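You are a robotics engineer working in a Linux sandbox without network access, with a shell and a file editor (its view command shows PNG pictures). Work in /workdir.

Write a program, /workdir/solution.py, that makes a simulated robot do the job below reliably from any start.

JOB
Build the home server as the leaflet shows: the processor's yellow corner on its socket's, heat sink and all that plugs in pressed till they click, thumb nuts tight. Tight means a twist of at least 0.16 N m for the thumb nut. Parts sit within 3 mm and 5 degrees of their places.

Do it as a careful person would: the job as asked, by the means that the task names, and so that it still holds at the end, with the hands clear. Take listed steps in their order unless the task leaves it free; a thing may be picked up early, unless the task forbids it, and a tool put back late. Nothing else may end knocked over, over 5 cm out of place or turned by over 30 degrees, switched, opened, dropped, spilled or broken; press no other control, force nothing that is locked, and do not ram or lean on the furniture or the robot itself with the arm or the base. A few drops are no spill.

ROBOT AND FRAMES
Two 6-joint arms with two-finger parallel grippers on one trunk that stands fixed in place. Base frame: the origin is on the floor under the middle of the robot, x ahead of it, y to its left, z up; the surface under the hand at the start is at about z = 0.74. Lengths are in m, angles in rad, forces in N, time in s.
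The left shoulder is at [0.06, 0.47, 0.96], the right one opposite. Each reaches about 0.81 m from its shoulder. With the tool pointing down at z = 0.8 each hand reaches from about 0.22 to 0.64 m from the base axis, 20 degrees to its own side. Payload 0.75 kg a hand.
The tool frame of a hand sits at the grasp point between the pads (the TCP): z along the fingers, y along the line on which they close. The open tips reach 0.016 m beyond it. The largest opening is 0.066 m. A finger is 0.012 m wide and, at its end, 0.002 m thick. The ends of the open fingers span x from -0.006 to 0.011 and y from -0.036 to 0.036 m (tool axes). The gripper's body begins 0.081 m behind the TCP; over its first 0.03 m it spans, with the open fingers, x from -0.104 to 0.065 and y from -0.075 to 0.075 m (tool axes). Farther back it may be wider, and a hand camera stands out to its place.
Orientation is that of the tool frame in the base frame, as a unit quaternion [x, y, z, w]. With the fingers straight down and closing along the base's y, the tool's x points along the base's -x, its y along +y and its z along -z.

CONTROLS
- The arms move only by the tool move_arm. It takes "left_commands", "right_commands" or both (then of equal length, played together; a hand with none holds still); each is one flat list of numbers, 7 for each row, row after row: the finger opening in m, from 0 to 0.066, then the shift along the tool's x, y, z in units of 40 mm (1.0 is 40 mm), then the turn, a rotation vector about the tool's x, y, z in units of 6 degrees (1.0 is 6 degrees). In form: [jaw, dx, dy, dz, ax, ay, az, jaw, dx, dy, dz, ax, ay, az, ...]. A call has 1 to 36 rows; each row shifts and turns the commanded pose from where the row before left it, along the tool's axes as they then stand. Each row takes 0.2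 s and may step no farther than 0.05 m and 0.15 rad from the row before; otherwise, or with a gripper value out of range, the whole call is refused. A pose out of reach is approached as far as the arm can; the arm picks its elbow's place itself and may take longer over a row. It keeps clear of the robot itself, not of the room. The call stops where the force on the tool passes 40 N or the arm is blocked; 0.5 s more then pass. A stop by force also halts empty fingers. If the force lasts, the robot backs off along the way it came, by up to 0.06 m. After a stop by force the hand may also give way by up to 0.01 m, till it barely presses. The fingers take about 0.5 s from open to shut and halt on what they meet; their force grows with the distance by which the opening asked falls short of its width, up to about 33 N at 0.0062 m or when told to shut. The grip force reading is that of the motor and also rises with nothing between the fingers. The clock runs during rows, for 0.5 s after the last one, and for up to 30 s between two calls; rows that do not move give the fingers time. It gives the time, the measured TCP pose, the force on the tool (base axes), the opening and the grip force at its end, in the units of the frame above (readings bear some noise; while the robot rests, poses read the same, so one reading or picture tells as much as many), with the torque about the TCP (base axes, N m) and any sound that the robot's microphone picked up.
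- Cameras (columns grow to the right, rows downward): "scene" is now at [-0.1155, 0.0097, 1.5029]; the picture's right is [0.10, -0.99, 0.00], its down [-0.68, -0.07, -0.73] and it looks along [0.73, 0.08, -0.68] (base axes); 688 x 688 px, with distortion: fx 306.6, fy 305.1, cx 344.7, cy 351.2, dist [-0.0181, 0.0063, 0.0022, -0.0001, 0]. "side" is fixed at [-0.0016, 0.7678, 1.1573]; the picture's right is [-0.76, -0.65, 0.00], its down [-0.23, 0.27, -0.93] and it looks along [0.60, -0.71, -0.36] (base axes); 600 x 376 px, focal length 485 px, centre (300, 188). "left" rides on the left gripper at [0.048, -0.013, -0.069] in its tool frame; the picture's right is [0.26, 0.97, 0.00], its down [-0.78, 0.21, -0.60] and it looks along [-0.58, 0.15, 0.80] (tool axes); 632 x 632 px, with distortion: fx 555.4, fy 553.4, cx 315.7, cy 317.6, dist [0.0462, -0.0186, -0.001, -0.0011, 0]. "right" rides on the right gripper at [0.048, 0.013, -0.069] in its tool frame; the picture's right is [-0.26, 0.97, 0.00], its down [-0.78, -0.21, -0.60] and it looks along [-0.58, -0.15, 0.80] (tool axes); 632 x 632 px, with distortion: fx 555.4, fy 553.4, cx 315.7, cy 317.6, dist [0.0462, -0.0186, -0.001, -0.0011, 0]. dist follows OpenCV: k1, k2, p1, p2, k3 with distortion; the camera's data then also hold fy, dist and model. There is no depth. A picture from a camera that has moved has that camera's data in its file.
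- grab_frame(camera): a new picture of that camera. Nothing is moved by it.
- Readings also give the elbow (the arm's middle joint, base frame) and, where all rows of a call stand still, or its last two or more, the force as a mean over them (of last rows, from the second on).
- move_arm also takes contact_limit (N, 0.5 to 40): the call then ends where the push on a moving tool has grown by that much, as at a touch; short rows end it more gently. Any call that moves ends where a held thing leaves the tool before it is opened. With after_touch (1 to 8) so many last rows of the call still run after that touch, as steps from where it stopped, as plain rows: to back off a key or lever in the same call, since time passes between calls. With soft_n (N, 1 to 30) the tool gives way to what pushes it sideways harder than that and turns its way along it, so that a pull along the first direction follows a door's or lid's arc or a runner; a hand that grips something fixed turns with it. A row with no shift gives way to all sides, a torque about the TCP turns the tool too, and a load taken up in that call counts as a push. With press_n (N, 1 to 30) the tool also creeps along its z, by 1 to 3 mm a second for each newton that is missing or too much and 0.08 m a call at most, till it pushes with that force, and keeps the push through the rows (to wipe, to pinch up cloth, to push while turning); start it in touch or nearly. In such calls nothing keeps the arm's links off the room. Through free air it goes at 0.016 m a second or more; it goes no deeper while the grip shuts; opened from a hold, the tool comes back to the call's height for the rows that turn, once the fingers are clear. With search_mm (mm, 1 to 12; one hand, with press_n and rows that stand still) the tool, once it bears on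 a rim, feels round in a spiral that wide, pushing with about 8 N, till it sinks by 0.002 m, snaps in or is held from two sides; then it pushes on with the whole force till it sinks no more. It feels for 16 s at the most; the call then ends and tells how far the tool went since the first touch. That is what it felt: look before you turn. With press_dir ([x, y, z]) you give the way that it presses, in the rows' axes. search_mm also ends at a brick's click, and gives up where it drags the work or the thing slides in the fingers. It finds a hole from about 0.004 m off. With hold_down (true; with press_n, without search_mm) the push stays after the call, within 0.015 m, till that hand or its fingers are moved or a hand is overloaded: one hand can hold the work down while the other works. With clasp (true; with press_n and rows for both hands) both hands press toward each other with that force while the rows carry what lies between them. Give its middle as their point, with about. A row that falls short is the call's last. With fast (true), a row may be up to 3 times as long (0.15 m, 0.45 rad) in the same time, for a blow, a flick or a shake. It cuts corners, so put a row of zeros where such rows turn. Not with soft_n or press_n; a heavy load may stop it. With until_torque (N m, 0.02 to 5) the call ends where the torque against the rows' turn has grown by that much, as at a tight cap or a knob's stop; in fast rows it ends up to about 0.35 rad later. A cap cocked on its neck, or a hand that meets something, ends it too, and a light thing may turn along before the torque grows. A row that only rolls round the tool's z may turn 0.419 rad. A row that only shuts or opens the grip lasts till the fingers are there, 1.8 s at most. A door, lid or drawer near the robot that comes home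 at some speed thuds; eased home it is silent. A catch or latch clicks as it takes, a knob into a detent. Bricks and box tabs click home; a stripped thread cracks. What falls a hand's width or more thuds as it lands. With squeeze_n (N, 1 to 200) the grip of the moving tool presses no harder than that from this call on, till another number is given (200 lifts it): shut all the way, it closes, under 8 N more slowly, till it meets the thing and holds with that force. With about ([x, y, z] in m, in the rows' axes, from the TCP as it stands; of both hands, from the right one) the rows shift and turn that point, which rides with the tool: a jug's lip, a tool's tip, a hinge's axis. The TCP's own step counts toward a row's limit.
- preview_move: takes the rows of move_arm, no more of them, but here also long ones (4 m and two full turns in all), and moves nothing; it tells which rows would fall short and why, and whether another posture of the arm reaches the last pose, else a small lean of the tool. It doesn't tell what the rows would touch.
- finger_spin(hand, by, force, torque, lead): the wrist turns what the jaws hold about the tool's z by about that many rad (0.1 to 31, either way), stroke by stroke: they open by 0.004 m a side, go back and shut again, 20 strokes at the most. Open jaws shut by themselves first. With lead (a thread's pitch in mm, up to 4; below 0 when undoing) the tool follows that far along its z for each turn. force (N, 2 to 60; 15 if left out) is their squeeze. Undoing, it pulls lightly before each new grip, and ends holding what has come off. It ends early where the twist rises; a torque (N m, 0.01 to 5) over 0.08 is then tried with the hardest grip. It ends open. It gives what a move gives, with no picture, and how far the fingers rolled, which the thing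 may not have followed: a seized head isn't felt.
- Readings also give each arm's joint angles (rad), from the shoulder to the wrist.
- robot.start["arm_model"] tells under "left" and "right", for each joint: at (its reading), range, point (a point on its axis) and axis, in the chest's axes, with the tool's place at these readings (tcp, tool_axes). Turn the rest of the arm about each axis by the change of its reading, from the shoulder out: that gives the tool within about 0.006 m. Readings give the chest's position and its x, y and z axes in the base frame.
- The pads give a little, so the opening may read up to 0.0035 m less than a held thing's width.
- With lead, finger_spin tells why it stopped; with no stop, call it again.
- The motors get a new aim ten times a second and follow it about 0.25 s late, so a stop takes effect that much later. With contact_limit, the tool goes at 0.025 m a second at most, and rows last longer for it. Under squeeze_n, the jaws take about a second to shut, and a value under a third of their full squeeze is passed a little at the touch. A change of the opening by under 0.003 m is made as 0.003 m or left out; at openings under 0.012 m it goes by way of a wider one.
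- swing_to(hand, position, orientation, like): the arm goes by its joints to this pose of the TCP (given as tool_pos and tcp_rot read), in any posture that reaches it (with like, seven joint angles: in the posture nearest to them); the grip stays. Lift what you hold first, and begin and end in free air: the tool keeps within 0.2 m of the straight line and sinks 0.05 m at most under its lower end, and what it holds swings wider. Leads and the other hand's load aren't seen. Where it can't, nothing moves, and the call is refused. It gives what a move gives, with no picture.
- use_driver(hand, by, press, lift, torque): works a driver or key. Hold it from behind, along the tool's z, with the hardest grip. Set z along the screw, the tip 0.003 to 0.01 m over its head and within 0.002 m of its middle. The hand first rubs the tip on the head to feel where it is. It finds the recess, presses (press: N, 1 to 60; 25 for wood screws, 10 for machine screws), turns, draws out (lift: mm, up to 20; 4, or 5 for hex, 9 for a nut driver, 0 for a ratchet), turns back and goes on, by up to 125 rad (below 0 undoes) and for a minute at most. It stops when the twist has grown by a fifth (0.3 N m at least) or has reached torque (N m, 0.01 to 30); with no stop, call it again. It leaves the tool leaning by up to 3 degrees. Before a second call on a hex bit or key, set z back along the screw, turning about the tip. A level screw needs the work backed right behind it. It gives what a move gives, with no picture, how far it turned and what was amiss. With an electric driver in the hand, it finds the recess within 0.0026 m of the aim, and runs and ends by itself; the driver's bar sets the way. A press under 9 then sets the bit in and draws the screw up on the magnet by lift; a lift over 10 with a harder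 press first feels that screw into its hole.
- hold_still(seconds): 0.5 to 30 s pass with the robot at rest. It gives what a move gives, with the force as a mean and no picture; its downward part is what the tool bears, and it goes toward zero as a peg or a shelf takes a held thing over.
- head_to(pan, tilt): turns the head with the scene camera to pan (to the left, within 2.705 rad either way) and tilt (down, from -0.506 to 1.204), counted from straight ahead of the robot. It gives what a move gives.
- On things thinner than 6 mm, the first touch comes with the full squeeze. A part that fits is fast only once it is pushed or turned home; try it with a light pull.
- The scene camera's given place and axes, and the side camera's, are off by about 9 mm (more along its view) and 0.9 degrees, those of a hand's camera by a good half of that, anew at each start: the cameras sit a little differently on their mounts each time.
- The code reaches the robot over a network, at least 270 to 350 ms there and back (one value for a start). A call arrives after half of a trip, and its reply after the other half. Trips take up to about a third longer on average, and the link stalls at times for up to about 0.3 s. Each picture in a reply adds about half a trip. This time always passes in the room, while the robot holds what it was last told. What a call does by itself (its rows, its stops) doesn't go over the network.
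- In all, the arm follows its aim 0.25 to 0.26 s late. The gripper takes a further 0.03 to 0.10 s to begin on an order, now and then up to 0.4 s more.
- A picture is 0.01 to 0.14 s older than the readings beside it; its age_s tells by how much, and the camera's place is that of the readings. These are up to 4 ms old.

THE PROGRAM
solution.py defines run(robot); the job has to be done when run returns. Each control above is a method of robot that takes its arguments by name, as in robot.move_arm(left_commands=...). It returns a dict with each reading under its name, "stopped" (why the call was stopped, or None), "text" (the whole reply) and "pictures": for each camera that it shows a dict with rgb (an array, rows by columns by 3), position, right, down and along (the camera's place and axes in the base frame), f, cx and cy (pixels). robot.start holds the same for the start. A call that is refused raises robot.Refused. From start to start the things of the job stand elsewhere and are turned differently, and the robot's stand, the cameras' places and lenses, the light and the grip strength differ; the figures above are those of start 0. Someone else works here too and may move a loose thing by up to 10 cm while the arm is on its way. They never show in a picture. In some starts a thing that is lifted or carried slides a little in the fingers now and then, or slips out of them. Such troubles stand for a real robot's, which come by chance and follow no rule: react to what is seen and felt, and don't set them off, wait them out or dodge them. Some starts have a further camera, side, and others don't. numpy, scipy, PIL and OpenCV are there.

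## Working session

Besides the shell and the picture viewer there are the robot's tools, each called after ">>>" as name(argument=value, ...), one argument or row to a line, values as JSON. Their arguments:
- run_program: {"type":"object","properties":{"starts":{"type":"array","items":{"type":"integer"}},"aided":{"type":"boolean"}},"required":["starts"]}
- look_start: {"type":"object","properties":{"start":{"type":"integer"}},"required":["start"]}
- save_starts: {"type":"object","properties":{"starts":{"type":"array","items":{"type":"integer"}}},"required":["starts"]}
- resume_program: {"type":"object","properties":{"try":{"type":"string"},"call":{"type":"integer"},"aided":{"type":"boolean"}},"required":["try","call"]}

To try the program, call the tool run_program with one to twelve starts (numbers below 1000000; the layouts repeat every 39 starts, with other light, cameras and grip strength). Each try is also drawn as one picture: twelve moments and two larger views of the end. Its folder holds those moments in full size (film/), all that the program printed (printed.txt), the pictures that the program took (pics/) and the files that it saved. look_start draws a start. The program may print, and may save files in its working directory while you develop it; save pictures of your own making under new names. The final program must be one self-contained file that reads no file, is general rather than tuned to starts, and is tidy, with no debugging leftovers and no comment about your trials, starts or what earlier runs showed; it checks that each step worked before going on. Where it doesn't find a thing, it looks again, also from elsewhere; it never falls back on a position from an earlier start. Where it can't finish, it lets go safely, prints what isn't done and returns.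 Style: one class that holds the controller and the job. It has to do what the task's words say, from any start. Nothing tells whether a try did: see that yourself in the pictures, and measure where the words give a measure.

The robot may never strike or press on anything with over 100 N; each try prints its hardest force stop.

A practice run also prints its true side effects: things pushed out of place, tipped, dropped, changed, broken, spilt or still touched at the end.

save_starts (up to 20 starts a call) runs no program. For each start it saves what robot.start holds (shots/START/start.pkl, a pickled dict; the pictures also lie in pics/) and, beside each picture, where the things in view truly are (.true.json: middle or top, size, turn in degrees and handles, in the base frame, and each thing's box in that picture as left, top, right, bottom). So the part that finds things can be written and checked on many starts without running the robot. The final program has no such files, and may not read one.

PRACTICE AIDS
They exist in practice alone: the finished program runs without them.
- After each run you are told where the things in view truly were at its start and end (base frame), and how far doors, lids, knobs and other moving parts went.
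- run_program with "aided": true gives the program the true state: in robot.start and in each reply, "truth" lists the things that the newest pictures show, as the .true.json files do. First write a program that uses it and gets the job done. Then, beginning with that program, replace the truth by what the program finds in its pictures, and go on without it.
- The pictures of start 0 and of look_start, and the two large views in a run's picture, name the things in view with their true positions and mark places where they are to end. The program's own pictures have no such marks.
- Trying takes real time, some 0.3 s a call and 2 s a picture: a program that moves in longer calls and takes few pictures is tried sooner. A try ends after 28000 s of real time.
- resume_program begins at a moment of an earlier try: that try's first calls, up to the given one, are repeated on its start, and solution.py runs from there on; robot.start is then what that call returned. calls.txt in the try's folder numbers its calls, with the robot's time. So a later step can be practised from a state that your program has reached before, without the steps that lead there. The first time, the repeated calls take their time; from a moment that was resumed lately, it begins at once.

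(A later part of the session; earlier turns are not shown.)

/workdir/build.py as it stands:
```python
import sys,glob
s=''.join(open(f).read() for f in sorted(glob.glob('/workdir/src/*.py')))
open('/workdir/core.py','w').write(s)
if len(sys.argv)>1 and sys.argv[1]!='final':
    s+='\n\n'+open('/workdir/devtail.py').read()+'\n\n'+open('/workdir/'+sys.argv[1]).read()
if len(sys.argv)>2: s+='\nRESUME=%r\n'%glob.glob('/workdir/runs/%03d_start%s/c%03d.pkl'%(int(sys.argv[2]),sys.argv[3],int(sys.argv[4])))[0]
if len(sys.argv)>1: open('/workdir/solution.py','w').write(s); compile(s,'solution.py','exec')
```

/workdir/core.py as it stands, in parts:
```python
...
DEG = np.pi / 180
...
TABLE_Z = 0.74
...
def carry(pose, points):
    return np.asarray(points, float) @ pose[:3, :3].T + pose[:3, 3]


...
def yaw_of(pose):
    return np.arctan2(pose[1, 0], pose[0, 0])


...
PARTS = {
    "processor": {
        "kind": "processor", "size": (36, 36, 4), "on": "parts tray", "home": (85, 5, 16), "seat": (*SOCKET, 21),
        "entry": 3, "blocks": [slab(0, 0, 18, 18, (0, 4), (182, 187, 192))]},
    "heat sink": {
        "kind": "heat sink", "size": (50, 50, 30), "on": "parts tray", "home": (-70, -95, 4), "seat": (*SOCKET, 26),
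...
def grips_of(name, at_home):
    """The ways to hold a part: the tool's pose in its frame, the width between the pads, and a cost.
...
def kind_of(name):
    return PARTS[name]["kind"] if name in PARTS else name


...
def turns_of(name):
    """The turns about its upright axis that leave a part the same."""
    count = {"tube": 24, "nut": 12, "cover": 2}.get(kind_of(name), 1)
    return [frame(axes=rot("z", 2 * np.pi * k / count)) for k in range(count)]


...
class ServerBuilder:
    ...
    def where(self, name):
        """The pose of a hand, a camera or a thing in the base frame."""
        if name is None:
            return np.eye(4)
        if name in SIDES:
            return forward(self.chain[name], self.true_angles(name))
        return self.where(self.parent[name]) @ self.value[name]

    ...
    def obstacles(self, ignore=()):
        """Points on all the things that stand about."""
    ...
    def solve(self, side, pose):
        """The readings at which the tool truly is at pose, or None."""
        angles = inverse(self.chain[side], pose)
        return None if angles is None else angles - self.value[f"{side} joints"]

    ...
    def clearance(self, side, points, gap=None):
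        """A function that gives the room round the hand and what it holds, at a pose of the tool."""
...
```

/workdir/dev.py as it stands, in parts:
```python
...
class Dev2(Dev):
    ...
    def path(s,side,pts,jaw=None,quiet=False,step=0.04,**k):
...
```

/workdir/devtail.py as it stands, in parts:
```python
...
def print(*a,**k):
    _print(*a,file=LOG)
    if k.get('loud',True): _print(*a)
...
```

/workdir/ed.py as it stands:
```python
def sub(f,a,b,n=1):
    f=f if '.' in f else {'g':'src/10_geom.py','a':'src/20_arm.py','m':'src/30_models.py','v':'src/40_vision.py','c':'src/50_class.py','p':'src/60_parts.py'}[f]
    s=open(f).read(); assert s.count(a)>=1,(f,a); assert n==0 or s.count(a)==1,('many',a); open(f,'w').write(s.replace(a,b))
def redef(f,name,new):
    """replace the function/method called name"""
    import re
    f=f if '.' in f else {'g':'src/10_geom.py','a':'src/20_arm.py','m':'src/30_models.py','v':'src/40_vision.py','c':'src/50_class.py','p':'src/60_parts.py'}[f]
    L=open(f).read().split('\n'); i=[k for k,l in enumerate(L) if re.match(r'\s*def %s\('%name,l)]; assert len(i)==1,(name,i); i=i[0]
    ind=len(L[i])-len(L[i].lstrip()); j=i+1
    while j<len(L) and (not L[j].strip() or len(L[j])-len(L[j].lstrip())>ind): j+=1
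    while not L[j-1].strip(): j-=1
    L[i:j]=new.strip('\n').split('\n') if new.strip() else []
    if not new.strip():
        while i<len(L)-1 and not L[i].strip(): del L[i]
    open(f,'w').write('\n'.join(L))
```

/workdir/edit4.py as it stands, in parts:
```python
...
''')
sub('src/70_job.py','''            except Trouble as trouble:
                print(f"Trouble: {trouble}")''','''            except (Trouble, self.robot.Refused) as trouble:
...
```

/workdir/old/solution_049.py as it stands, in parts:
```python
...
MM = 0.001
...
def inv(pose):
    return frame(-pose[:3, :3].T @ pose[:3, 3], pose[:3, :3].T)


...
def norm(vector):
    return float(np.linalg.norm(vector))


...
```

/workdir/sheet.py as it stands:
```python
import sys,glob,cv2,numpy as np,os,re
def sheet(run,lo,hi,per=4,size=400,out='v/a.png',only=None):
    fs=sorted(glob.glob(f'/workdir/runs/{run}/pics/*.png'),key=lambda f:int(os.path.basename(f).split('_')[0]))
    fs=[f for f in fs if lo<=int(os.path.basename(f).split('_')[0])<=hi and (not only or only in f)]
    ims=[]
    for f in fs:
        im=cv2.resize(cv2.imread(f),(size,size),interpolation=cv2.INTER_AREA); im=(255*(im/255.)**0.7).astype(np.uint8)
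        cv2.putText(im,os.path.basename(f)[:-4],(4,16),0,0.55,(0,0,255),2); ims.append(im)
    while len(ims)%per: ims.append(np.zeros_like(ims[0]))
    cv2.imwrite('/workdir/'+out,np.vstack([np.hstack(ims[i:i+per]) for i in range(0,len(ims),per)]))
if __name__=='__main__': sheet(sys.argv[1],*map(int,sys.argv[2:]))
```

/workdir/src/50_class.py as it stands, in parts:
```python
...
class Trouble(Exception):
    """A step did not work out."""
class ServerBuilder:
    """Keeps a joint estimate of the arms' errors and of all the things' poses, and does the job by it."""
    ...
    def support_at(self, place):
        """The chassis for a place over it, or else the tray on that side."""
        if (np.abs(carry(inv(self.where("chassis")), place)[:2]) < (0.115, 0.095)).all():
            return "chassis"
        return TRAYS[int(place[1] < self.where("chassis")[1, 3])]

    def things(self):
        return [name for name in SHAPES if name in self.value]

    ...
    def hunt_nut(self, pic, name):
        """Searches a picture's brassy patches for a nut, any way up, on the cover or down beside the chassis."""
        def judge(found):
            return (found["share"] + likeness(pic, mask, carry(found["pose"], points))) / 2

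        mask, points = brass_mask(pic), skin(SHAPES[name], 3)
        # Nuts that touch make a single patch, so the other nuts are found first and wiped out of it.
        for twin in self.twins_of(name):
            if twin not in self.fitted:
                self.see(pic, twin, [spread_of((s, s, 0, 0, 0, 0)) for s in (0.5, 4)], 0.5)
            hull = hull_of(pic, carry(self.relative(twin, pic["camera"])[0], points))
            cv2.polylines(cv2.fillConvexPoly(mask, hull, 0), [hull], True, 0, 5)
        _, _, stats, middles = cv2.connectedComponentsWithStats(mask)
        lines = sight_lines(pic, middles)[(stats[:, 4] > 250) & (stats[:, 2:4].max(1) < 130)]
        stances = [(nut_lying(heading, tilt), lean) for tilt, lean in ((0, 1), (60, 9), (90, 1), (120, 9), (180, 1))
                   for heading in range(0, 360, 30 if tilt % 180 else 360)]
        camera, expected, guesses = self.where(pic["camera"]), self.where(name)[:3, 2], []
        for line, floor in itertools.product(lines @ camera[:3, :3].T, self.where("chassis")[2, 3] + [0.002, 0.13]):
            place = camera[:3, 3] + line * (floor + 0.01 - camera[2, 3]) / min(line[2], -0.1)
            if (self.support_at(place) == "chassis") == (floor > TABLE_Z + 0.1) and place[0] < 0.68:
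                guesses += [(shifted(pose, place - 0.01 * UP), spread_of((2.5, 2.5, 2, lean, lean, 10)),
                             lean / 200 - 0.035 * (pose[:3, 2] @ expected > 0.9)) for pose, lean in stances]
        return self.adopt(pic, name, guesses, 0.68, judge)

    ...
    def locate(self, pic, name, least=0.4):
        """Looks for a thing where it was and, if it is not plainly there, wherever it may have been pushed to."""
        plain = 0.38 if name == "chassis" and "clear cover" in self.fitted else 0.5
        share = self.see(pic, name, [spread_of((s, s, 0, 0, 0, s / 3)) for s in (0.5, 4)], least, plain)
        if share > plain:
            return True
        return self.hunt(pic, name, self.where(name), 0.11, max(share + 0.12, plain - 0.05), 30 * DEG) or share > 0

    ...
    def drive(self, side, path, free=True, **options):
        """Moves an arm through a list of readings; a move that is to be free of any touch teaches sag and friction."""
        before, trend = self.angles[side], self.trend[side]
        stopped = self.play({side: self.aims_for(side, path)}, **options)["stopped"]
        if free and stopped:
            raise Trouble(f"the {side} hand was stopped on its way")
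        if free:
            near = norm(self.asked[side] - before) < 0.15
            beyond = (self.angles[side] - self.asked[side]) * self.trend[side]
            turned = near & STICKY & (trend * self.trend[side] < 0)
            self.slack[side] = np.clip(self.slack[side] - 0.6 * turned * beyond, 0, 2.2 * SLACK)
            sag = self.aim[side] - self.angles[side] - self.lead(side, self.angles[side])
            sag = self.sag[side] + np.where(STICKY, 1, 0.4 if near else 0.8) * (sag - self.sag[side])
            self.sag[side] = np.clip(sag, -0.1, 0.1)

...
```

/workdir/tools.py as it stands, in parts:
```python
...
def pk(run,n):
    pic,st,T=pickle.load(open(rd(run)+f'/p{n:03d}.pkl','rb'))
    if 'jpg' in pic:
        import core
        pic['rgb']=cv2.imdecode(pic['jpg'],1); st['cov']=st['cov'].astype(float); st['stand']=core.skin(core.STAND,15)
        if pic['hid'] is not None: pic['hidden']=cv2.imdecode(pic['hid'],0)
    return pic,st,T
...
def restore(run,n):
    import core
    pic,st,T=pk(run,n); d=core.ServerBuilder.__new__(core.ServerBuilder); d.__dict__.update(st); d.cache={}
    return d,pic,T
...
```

View /workdir/v/a.png

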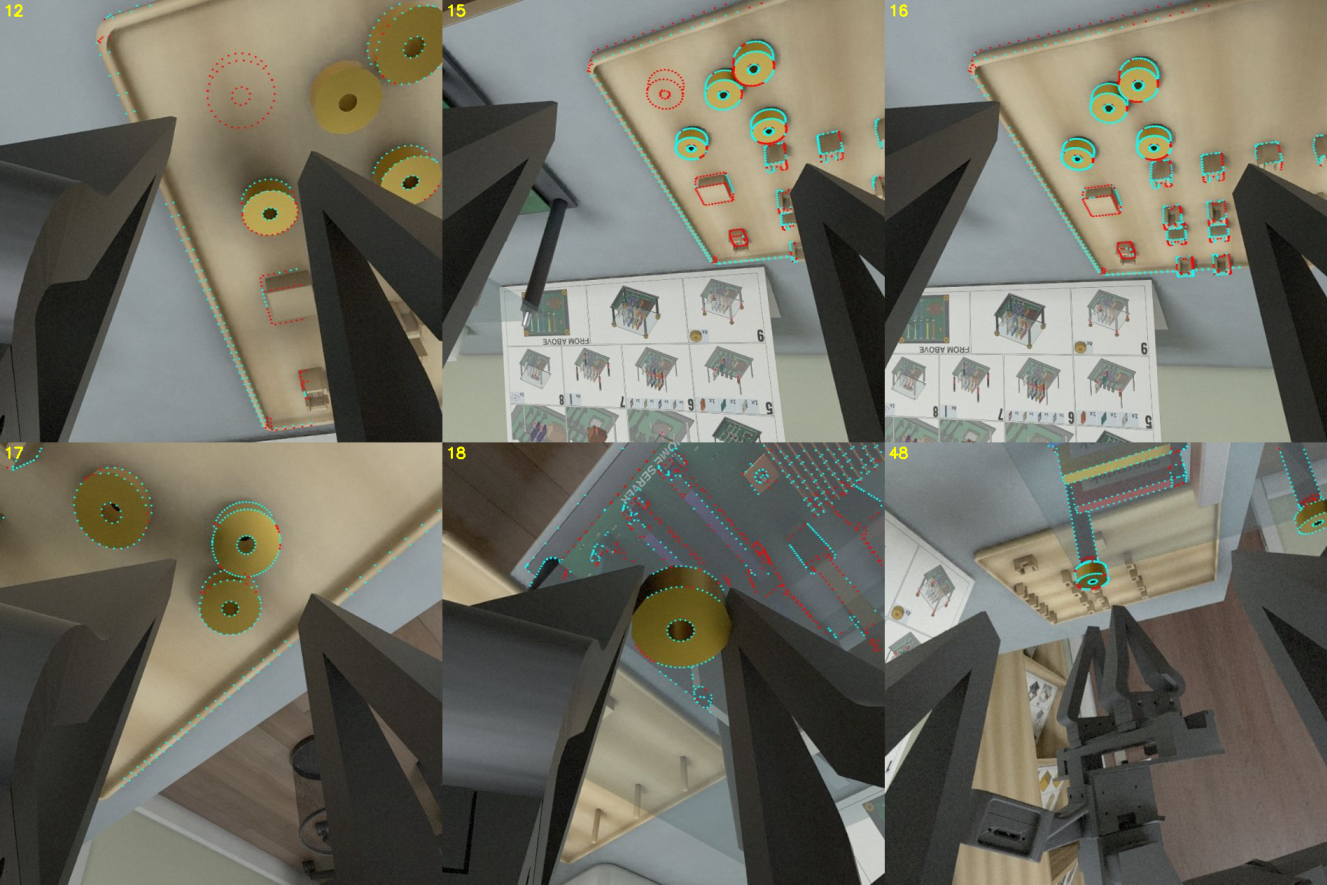

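```bash
cd /workdir && sed -n 40,70p tools.py; python3 - <<'EOF'
from tools import *
from core import *
np.set_printoptions(suppress=True,precision=1,linewidth=200)
r=restore((51,296),16); 
b=[x for x in (r if isinstance(r,tuple) else (r,)) if isinstance(x,ServerBuilder)][0]
name='far right thumb nut'
for n in PARTS:
    if kind_of(n)=='nut': print(n,b.parent[n],b.value[n][:3,3]*1e3,b.where(n)[:3,3]*1e3)
pts=b.obstacles(ignore=(name,)); wide=b.clearance('left',pts,0.033)
grip=grips_of(name,False)[0][0]
for t in turns_of(name):
    pose=b.where(name)@t@grip
    print('%.0f'%(yaw_of(pose)/DEG),b.solve('left',pose) is not None,'%.1f'%(wide(pose)*1e3),'low %.1f'%((carry(pose,[0,0,0.016])[2]-TABLE_Z)*1e3))
print(b.where('parts tray')[:3,3]*1e3,b.where('chassis')[:3,3]*1e3)
EOF
```

```text
    pic,st,T=pickle.load(open(rd(run)+f'/p{n:03d}.pkl','rb'))
    if 'jpg' in pic:
        import core
        pic['rgb']=cv2.imdecode(pic['jpg'],1); st['cov']=st['cov'].astype(float); st['stand']=core.skin(core.STAND,15)
        if pic['hid'] is not None: pic['hidden']=cv2.imdecode(pic['hid'],0)
    return pic,st,T
def lab(im,t):
    im=im.copy(); cv2.putText(im,str(t),(5,22),0,0.7,(255,255,0),2); return im
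def bright(im,g=0.7): return (255*(im/255.)**g).astype(np.uint8)
def crop(im,x,y,w,h,k,g=0.5):
    c=cv2.resize(bright(im[y:y+h,x:x+w],g),None,fx=k,fy=k,interpolation=cv2.INTER_CUBIC)
    for u in range((x+19)//20*20,x+w,20): cv2.putText(c,str(u),(int((u-x+.5)*k),10),0,0.35,(255,255,0)); cv2.line(c,(int((u-x+.5)*k),0),(int((u-x+.5)*k),14),(255,255,0))
    for v in range((y+19)//20*20,y+h,20): cv2.putText(c,str(v),(0,int((v-y+.5)*k)),0,0.35,(255,255,0)); cv2.line(c,(0,int((v-y+.5)*k)),(14,int((v-y+.5)*k)),(255,255,0))
    return c
def plan(p,T,z,x0,x1,y0,y1,res=0.25,g=0.6,step=10):
    """view of plane z (mm, body frame; T = camera in body) with a mm grid"""
    xs=np.arange(x0,x1,res); ys=np.arange(y1,y0,-res)
    X,Y=np.meshgrid(xs,ys)
    uv=proj(p,np.stack([X,Y,np.full_like(X,z)],-1)/1000,T).astype(np.float32)
    im=bright(cv2.remap(p['rgb'],uv[...,0],uv[...,1],cv2.INTER_CUBIC),g)
    for x in range(int(np.ceil(x0/step))*step,int(x1),step):
        u=int(round((x-x0)/res)); cv2.putText(im,str(x),(u-8,10),0,0.33,(255,255,0))
        for y in range(int(np.ceil(y0/step))*step,int(y1),step):
            v=int(round((y1-y)/res)); cv2.drawMarker(im,(u,v),(255,0,0),0,3)
    for y in range(int(np.ceil(y0/step))*step,int(y1),step): cv2.putText(im,str(y),(0,int(round((y1-y)/res))+3),0,0.33,(255,255,0))
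    return im
def restore(run,n):
    import core
    pic,st,T=pk(run,n); d=core.ServerBuilder.__new__(core.ServerBuilder); d.__dict__.update(st); d.cache={}
    return d,pic,T
def scatter(sets,title='',w=520,h=380):
far right thumb nut parts tray [  48.  -100.4    2.1] [381.5 309.3 742.3]
near right thumb nut parts tray [ 85.  -60.1   4. ] [424.  274.9 744.2]
near left thumb nut parts tray [  24.9 -115.     4. ] [365.5 331.5 744.1]
far left thumb nut parts tray [ 24.9 -60.    4. ] [420.4 334.8 744.1]
-179 True -2.4 low 5.3
-149 True -1.9 low 5.3
-119 True -2.7 low 5.3
-89 True 0.6 low 5.3
-59 True 1.1 low 5.3
-29 False 1.1 low 5.3
1 True -2.1 low 5.3
31 True -2.9 low 5.3
61 True -2.7 low 5.3
91 True -1.0 low 5.3
121 True 1.1 low 5.3
151 True 1.1 low 5.3
[478.8 363.4 740.2] [395.8  15.4 739.8]
```

```bash
cd /workdir && python3 - <<'EOF'
from ed import sub
sub('src/50_class.py','''    def things(self):
''','''    def floor_at(self, place):
        """How high (mm) a loose nut lies at a place: on the cover, in a tray or on the bare table."""
        support = self.support_at(place)
        in_tray = (np.abs(carry(inv(self.where(support)), place)[:2]) < (0.128, 0.148)).all()
        return 130 if support == "chassis" else 4 * in_tray

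    def things(self):
''')
sub('src/50_class.py','''        for line, floor in itertools.product(lines @ camera[:3, :3].T, self.where("chassis")[2, 3] + [0.002, 0.13]):
            place = camera[:3, 3] + line * (floor + 0.01 - camera[2, 3]) / min(line[2], -0.1)
            if (self.support_at(place) == "chassis") == (floor > TABLE_Z + 0.1) and place[0] < 0.68:
''','''        for line, floor in itertools.product(lines @ camera[:3, :3].T, (0, 4, 130)):
            drop = self.where("chassis")[2, 3] + (floor + 10) * MM - camera[2, 3]
            place = camera[:3, 3] + line * drop / min(line[2], -0.1)
            if self.floor_at(place) == floor and place[0] < 0.68:
''')
EOF
python3 build.py && cp old/solution_049.py core_old.py && grep -c "NUT " runs/04[4-8]*/dev.txt runs/051*/dev.txt | grep -v ":0" | tr '\n' ' '
cat > q20.py <<'EOF'
import os; os.environ['OMP_NUM_THREADS']='1'; os.environ['OPENBLAS_NUM_THREADS']='1'
import re,glob,copy,sys,cv2,numpy as np,multiprocessing as mp,core,core_old
from tools import pk
cv2.setNumThreads(1)
def job(a):
    run,n,name=a; out=[]
    for mod in (core_old,core):
        pic,st,T=pk(run,n); d=mod.ServerBuilder.__new__(mod.ServerBuilder); d.__dict__.update(st); d.cache={}
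        if d.parent[name] in core.SIDES: return None
        d.locate(pic,d.parent[name],0.3); r=d.hunt_nut(pic,name); W=d.where(name)
        out.append((r,core.carry(W,[0,0,0.0091])*1e3,np.degrees(np.arccos(np.clip(W[2,2],-1,1)))))
    (r0,p0,t0),(r1,p1,t1)=out
    return '%s p%d %s | %d %d z %.1f %.1f tilt %.0f %.0f dxy %.1f %s'%(run,n,name[:10],r0,r1,p0[2]-740,p1[2]-740,t0,t1,np.linalg.norm((p0-p1)[:2]),'<<<' if r0!=r1 or abs(t0-t1)>20 or np.linalg.norm((p0-p1)[:2])>5 else '')
jobs=[]
for f in sorted(glob.glob('runs/04[6-8]*/dev.txt')+glob.glob('runs/051*/dev.txt')):
    m=re.search(r'(\d+)_start(\d+)',f); run=(int(m[1]),int(m[2]))
    jobs+=[(run,int(a),b) for a,b in re.findall(r'NUT (\d+) (.*? nut) ',open(f).read()) if os.path.exists(os.path.dirname(f)+'/p%03d.pkl'%int(a))]
print(len(jobs)); jobs=jobs[::-1][::int(sys.argv[1])]
with mp.Pool(2) as p:
    for r in p.imap(job,jobs):
        if r: print(r,flush=True)
EOF
```

```text
runs/046_start156/dev.txt:10 runs/046_start212/dev.txt:12 runs/046_start233/dev.txt:38 runs/046_start234/dev.txt:48 runs/046_start236/dev.txt:8 runs/046_start237/dev.txt:8 runs/046_start240/dev.txt:19 runs/046_start242/dev.txt:15 runs/046_start245/dev.txt:40 runs/046_start247/dev.txt:8 runs/046_start250/dev.txt:110 runs/046_start261/dev.txt:25 runs/047_start266/dev.txt:4 runs/047_start273/dev.txt:2 runs/048_start278/dev.txt:2 runs/048_start281/dev.txt:4 runs/048_start282/dev.txt:2 runs/048_start283/dev.txt:2 runs/048_start285/dev.txt:2 runs/051_start296/dev.txt:2 
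```

```bash
cd /workdir && timeout 560 python3 q20.py 4 2>&1 | cut -c1-110
```

```text
361
(51, 296) p16 far right  | 0 1 z 11.4 12.8 tilt 0 0 dxy 1.2 <<<
(48, 283) p154 near right | 1 1 z 13.1 14.5 tilt 0 0 dxy 1.0 
(48, 281) p193 far left t | 1 1 z 140.7 140.7 tilt 0 0 dxy 0.0 
(48, 278) p182 far left t | 1 1 z 12.2 13.8 tilt 0 0 dxy 1.2 
(47, 266) p171 far left t | 1 1 z 13.5 15.0 tilt 0 0 dxy 1.1 
(46, 261) p271 near left  | 1 1 z 139.2 139.2 tilt 0 0 dxy 0.2 
(46, 261) p243 near left  | 1 1 z 139.0 139.0 tilt 0 0 dxy 0.3 
(46, 261) p215 near left  | 1 1 z 139.5 139.5 tilt 0 0 dxy 0.2 
(46, 261) p187 near left  | 1 1 z 139.6 139.6 tilt 0 0 dxy 0.2 
(46, 261) p173 near left  | 1 1 z 142.5 142.5 tilt 90 90 dxy 0.2 
(46, 261) p167 near left  | 1 1 z 13.8 15.1 tilt 147 147 dxy 0.9 
(46, 261) p141 far right  | 1 1 z 12.3 13.9 tilt 0 0 dxy 1.2 
(46, 250) p321 far left t | 0 0 z 143.8 143.8 tilt 90 90 dxy 0.0 
(46, 250) p317 far left t | 0 0 z 143.8 143.8 tilt 90 90 dxy 0.0 
(46, 250) p313 far left t | 1 1 z 142.7 142.7 tilt 90 90 dxy 0.0 
(46, 250) p307 far left t | 0 0 z 143.8 143.8 tilt 90 90 dxy 0.0 
(46, 250) p303 far left t | 0 0 z 143.8 143.8 tilt 90 90 dxy 0.0 
(46, 250) p299 far left t | 1 1 z 142.4 142.4 tilt 89 89 dxy 0.0 
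(46, 250) p293 far left t | 0 0 z 143.8 143.8 tilt 90 90 dxy 0.0 
(46, 250) p289 far left t | 0 0 z 143.8 143.8 tilt 90 90 dxy 0.0 
(46, 250) p285 far left t | 1 1 z 142.8 142.8 tilt 90 90 dxy 0.0 
(46, 250) p279 far left t | 0 0 z 143.8 143.8 tilt 90 90 dxy 0.0 
(46, 250) p275 far left t | 0 0 z 143.8 143.8 tilt 90 90 dxy 0.0 
(46, 250) p271 far left t | 1 1 z 142.8 142.8 tilt 90 90 dxy 0.0 
(46, 250) p265 far left t | 0 0 z 143.8 143.8 tilt 90 90 dxy 0.0 
(46, 250) p261 far left t | 0 0 z 143.8 143.8 tilt 90 90 dxy 0.0 
(46, 250) p257 far left t | 1 1 z 142.5 142.5 tilt 90 90 dxy 0.0 
(46, 250) p251 far left t | 0 0 z 143.7 143.7 tilt 90 90 dxy 0.0 
(46, 250) p247 far left t | 0 0 z 143.7 143.7 tilt 90 90 dxy 0.0 
(46, 250) p243 far left t | 1 1 z 142.5 142.5 tilt 90 90 dxy 0.0 
(46, 250) p237 far left t | 0 0 z 143.7 143.7 tilt 90 90 dxy 0.0 
(46, 250) p233 far left t | 0 0 z 143.7 143.7 tilt 90 90 dxy 0.0 
(46, 250) p229 far left t | 1 1 z 142.8 142.8 tilt 90 90 dxy 0.0 
(46, 250) p223 far left t | 0 0 z 143.7 143.7 tilt 90 90 dxy 0.0 
(46, 250) p219 far left t | 0 0 z 143.7 143.7 tilt 90 90 dxy 0.0 
(46, 250) p215 far left t | 1 1 z 142.4 142.4 tilt 90 90 dxy 0.0 
(46, 250) p198 near left  | 1 1 z 12.8 14.0 tilt 0 1 dxy 0.9 
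(46, 250) p170 far right  | 1 1 z 141.0 141.0 tilt 0 0 dxy 0.6 
(46, 250) p160 far right  | 1 1 z 140.8 140.8 tilt 0 0 dxy 0.5 
(46, 247) p197 far left t | 1 1 z 13.6 15.2 tilt 0 0 dxy 1.2 
(46, 247) p171 near right | 1 1 z 12.8 16.2 tilt 1 0 dxy 2.2 
(46, 245) p260 far left t | 1 1 z 139.4 139.4 tilt 0 0 dxy 0.0 
(46, 245) p251 far left t | 1 1 z 139.8 139.8 tilt 90 90 dxy 0.0 
(46, 245) p245 far left t | 0 0 z 140.8 140.8 tilt 90 90 dxy 0.0 
(46, 245) p239 far left t | 1 1 z 142.4 142.4 tilt 90 90 dxy 0.0 
(46, 245) p231 far left t | 1 1 z 142.5 142.5 tilt 90 90 dxy 0.0 
(46, 245) p223 far left t | 1 1 z 140.9 140.9 tilt 90 90 dxy 0.0 
(46, 245) p219 far left t | 1 1 z 140.6 140.6 tilt 89 89 dxy 0.0 
(46, 245) p210 far left t | 1 1 z 8.6 10.1 tilt 180 180 dxy 0.9 
(46, 245) p194 near left  | 1 1 z 11.0 12.4 tilt 0 0 dxy 1.1 
(46, 245) p172 near right | 1 1 z 11.1 12.4 tilt 0 0 dxy 1.0 
(46, 242) p195 far left t | 1 1 z 141.0 141.0 tilt 0 0 dxy 0.0 
(46, 242) p189 far left t | 0 0 z 12.3 12.3 tilt 0 0 dxy 0.0 
(46, 242) p169 near left  | 1 1 z 12.9 14.4 tilt 0 0 dxy 1.1 
(46, 242) p139 far right  | 1 1 z 12.8 14.4 tilt 0 0 dxy 1.1 
(46, 240) p219 near left  | 1 1 z 139.1 139.1 tilt 0 0 dxy 0.0 
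(46, 240) p211 near left  | 1 1 z 8.7 10.4 tilt 180 180 dxy 1.3 
(46, 240) p196 near right | 1 1 z 142.2 142.2 tilt 90 90 dxy 0.3 
(46, 240) p190 near right | 1 1 z 11.8 13.4 tilt 0 0 dxy 1.2 
(46, 240) p170 far right  | 1 1 z 11.2 13.4 tilt 0 0 dxy 1.5 
(46, 237) p172 near left  | 1 1 z 11.6 12.9 tilt 1 1 dxy 1.0 
(46, 237) p146 far right  | 1 1 z 12.1 13.2 tilt 0 0 dxy 0.8 
(46, 236) p178 near left  | 1 1 z 11.0 12.5 tilt 0 1 dxy 1.1 
(46, 236) p140 far right  | 1 1 z 12.2 13.4 tilt 0 0 dxy 0.9 
```

```bash
cd /workdir && ls runs/049_start290/pics | grep scene.png | sort -n | tr '\n' ' '; echo; for s in 287 288 289 290 291 292 293 294 295 297 298; do echo -n "$s: "; ls runs/049_start$s/pics | grep png | sort -n | tail -1; done | tr '\n' ' '
```

```text
000_scene.png 004_scene.png 070_scene.png 105_scene.png 857_scene.png 963_scene.png 983_scene.png 1164_scene.png 1184_scene.png 
287: 1210_scene.png 288: 1317_scene.png 289: 1129_right.png 290: 1184_scene.png 291: 1158_scene.png 292: 1399_scene.png 293: 1080_scene.png 294: 1195_scene.png 295: 1139_scene.png 297: 1095_scene.png 298: 1229_scene.png 
```

```bash
cd /workdir && python3 -c "
from sheet import *
sheet('049_start290',835,868,4,380,'v/a.png'); sheet('049_start290',945,990,4,380,'v/b.png')"; grep -n "" runs/049_start290/calls.txt | sed -n '780,800p;895,925p' | awk '{printf "%s:%s:%s ",$1,$2,substr($4,1,1)}'
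```

```text
780:780:1817.1:m 781:781:1819.4:m 782:782:1823.8:m 783:783:1834.3:m 784:784:1834.7:g 785:785:1838.2:m 786:786:1839.9:m 787:787:1841.9:m 788:788:1843.4:m 789:789:1844.6:m 790:790:1846.9:m 791:791:1849.2:m 792:792:1850.5:m 793:793:1851.8:m 794:794:1853.0:m 795:795:1855.4:m 796:796:1858.8:m 797:797:1859.1:g 798:798:1863.3:m 799:799:1863.7:g 800:800:1881.8:m 895:895:2152.7:m 896:896:2154.0:m 897:897:2155.2:m 898:898:2157.6:m 899:899:2158.9:m 900:900:2161.6:m 901:901:2162.0:g 902:902:2166.1:m 903:903:2166.4:g 904:904:2184.9:m 905:905:2185.3:g 906:906:2197.8:m 907:907:2198.2:g 908:908:2223.9:m 909:909:2230.5:m 910:910:2230.9:g 911:911:2233.3:m 912:912:2234.9:m 913:913:2236.2:m 914:914:2237.7:m 915:915:2239.2:m 916:916:2240.7:m 917:917:2242.0:m 918:918:2243.7:m 919:919:2245.8:m 920:920:2248.7:m 921:921:2249.1:g 922:922:2260.6:m 923:923:2261.0:g 924:924:2263.9:m 925:925:2265.6:m 
```

View /workdir/v/a.png

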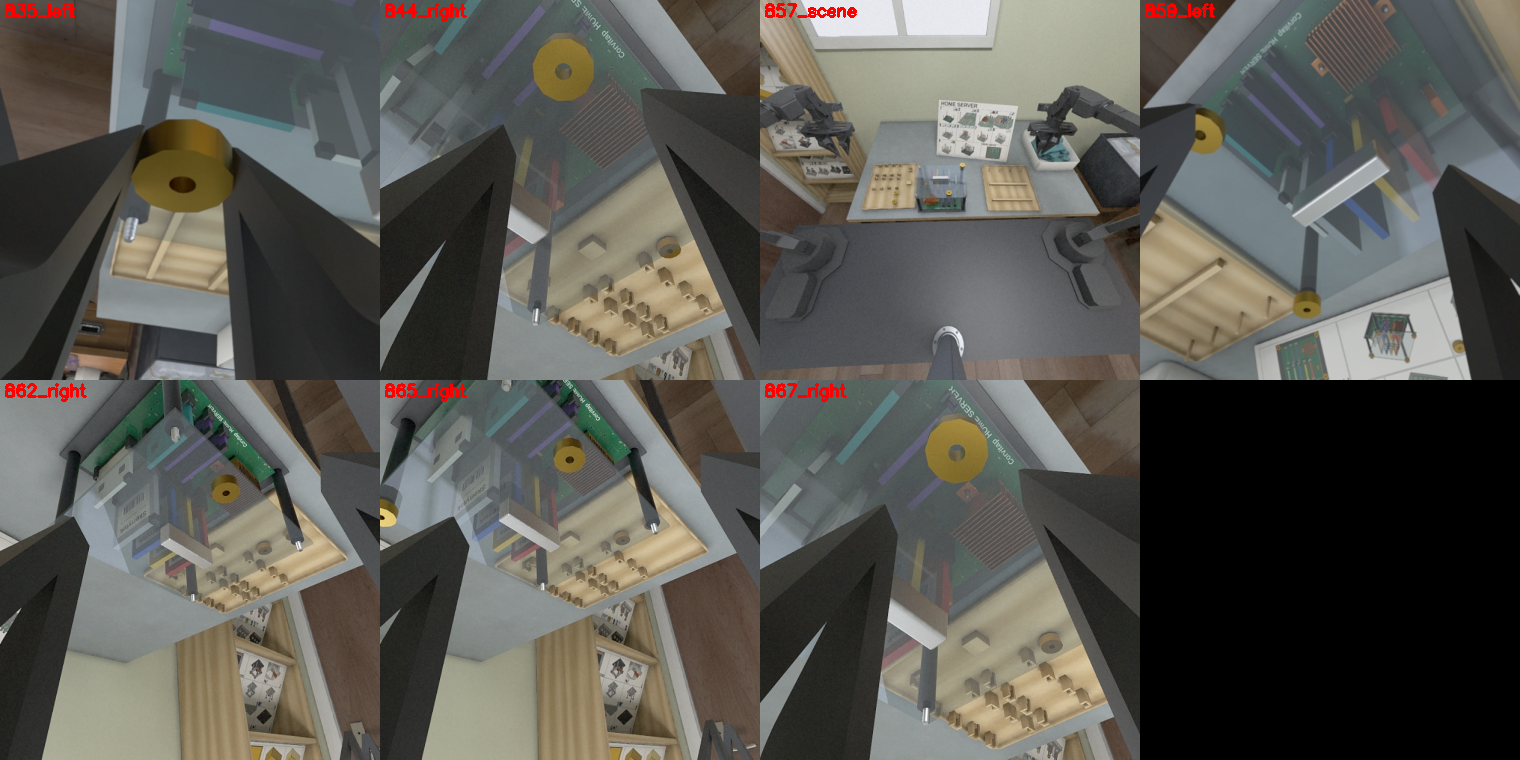

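View /workdir/v/b.png

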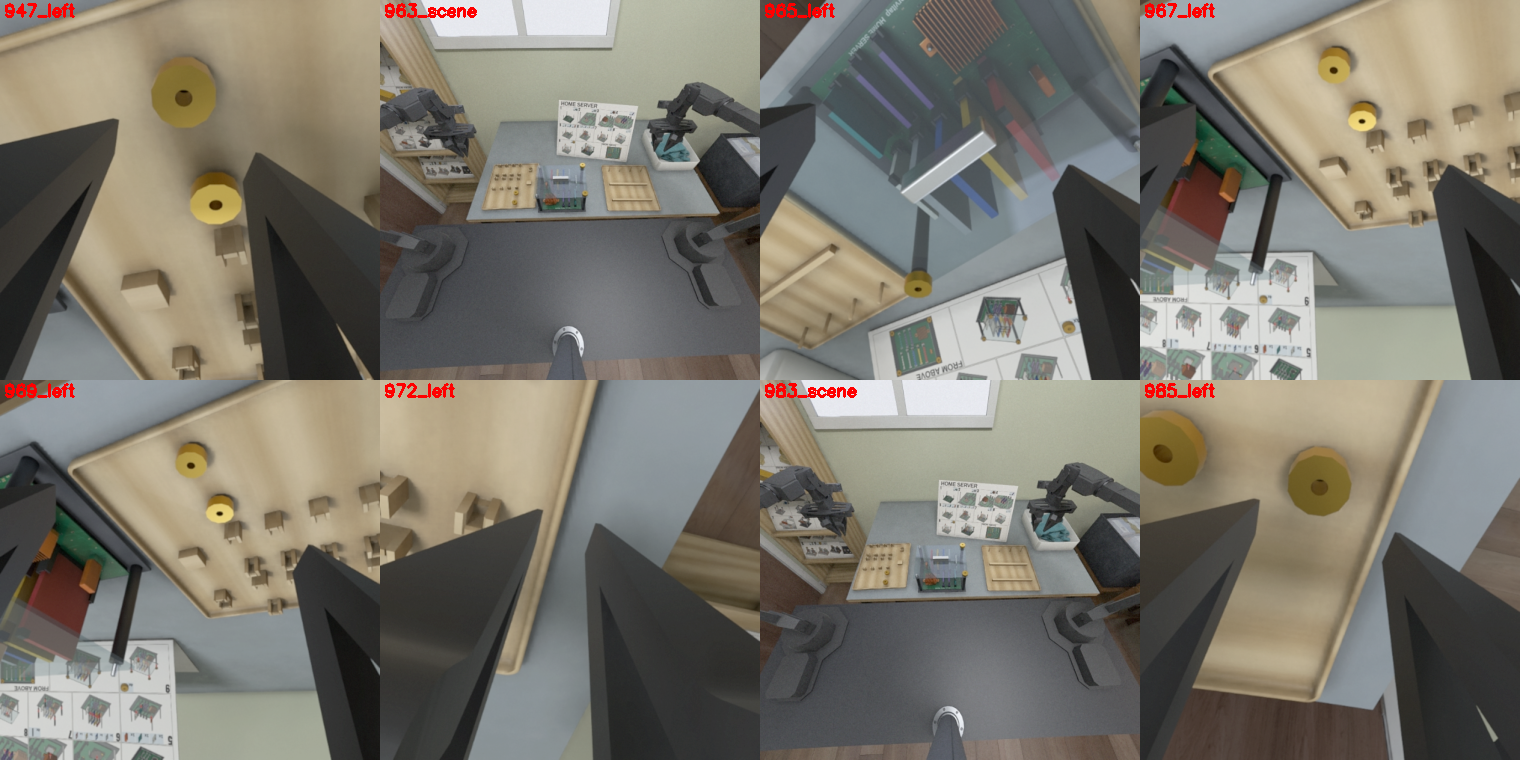

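```bash
cd /workdir && grep -h '!call' runs/048*/dev.txt | sed 's/.*move_arm //' | cut -c1-100 | sed 's/[0-9.]\+/N/g' | sort | uniq -c | sort -rn | head; python3 - <<'EOF'
from ed import sub
sub('src/50_class.py','''raise Trouble(f"the {side} hand was stopped on its way")''','''raise Trouble(f"the {side} hand was stopped on its way ({stopped})")''')
sub('src/70_job.py','''"chassis")
                return
        raise Trouble(f"the {name} does not get tight")''','''"chassis")
                print(f"The {name} is tight: it bears {max(twists):.2f} N m.")
                return
        raise Trouble(f"the {name} does not get tight")''')
EOF
python3 build.py final && python3 lint.py | head -8 && diff old/solution_049.py solution.py
```

```text
     24 stopped in row N (right hand): the torque grew by the amount asked; the commanded pose is now the m
     24 stopped in row N (left hand): the torque grew by the amount asked; the commanded pose is now the me
      6 stopped in row N (left hand): the torque grew by the amount asked; the commanded pose is now the mea
      3 stopped in row N (left hand): the held thing left the tool; the commanded pose is now the measured o
      2 stopped in row N (right hand): the arm was blocked; the commanded pose is now the measured one
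      2 stopped in row N (left hand): the arm was blocked; the commanded pose is now the measured one
      1 stopped in row N (right hand): the torque grew by the amount asked; the commanded pose is now the me
      1 stopped in row N (right hand): the held thing left the tool; the commanded pose is now the measured 
attrs never read set()
default never overridden room_around far
default never overridden seek tries
default never overridden seek keep
default never overridden scan keep
default never overridden back_off by
long [] lines 2169
['import itertools', 'import cv2', 'import numpy as np', 'from scipy.spatial.transform import Rotation', '                print(f"The {name} is tight: it bears {max(twists):.2f} N m.")', '                print(f"Setback: {trouble}.")', '                print(f"The {side} hand is not yet clear: {trouble}")', '            print("The server is built.")', '            print(f"Stopped: {trouble}. Not done: {\', \'.join(names) or \'tidying up\'}.")']
496a497,500
> def hull_of(pic, points):
>     return cv2.convexHull(pixels(pic, points).astype(np.int32))
> 
> 
499c503
<     hull = cv2.convexHull(pixels(pic, points).astype(np.int32))
---
>     hull = hull_of(pic, points)
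513,514c517
<         points = points[points[:, 2] > 0.003]
<         cv2.fillConvexPoly(mask, cv2.convexHull(pixels(pic, points).astype(np.int32)), 1)
---
>         cv2.fillConvexPoly(mask, hull_of(pic, points[points[:, 2] > 0.003]), 1)
883a887,892
>     def floor_at(self, place):
>         """How high (mm) a loose nut lies at a place: on the cover, in a tray or on the bare table."""
>         support = self.support_at(place)
>         in_tray = (np.abs(carry(inv(self.where(support)), place)[:2]) < (0.128, 0.148)).all()
>         return 130 if support == "chassis" else 4 * in_tray
> 
886a896,898
>     def twins_of(self, name):
>         return [twin for twin in self.things() if twin != name and kind_of(twin) == kind_of(name)]
> 
982,983c994,995
<         taken = [self.where(twin)[:2, 3] for twin in self.things() if twin != name and kind_of(twin) == kind_of(name)]
<         points, boxes = self.obstacles(ignore=(name,)), bounds(SHAPES[name])
---
>         taken = [self.where(twin)[:2, 3] for twin in self.twins_of(name)]
>         points, boxes = self.obstacles(ignore=(name, *self.twins_of(name))), bounds(SHAPES[name])
1020c1032,1038
<         mask, points, camera = brass_mask(pic), skin(SHAPES[name], 3), self.where(pic["camera"])
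---
>         mask, points = brass_mask(pic), skin(SHAPES[name], 3)
>         # Nuts that touch make a single patch, so the other nuts are found first and wiped out of it.
>         for twin in self.twins_of(name):
>             if twin not in self.fitted:
>                 self.see(pic, twin, [spread_of((s, s, 0, 0, 0, 0)) for s in (0.5, 4)], 0.5)
>             hull = hull_of(pic, carry(self.relative(twin, pic["camera"])[0], points))
>             cv2.polylines(cv2.fillConvexPoly(mask, hull, 0), [hull], True, 0, 5)
1025,1028c1043,1047
<         expected, guesses = self.where(name)[:3, 2], []
<         for line, floor in itertools.product(lines @ camera[:3, :3].T, self.where("chassis")[2, 3] + [0.002, 0.13]):
<             place = camera[:3, 3] + line * (floor + 0.01 - camera[2, 3]) / min(line[2], -0.1)
<             if (self.support_at(place) == "chassis") == (floor > TABLE_Z + 0.1) and place[0] < 0.68:
---
>         camera, expected, guesses = self.where(pic["camera"]), self.where(name)[:3, 2], []
>         for line, floor in itertools.product(lines @ camera[:3, :3].T, (0, 4, 130)):
>             drop = self.where("chassis")[2, 3] + (floor + 10) * MM - camera[2, 3]
>             place = camera[:3, 3] + line * drop / min(line[2], -0.1)
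>             if self.floor_at(place) == floor and place[0] < 0.68:
1134c1153
<             raise Trouble(f"the {side} hand was stopped on its way")
---
>             raise Trouble(f"the {side} hand was stopped on its way ({stopped})")
1988a2008
>                 print(f"The {name} is tight: it bears {max(twists):.2f} N m.")
```

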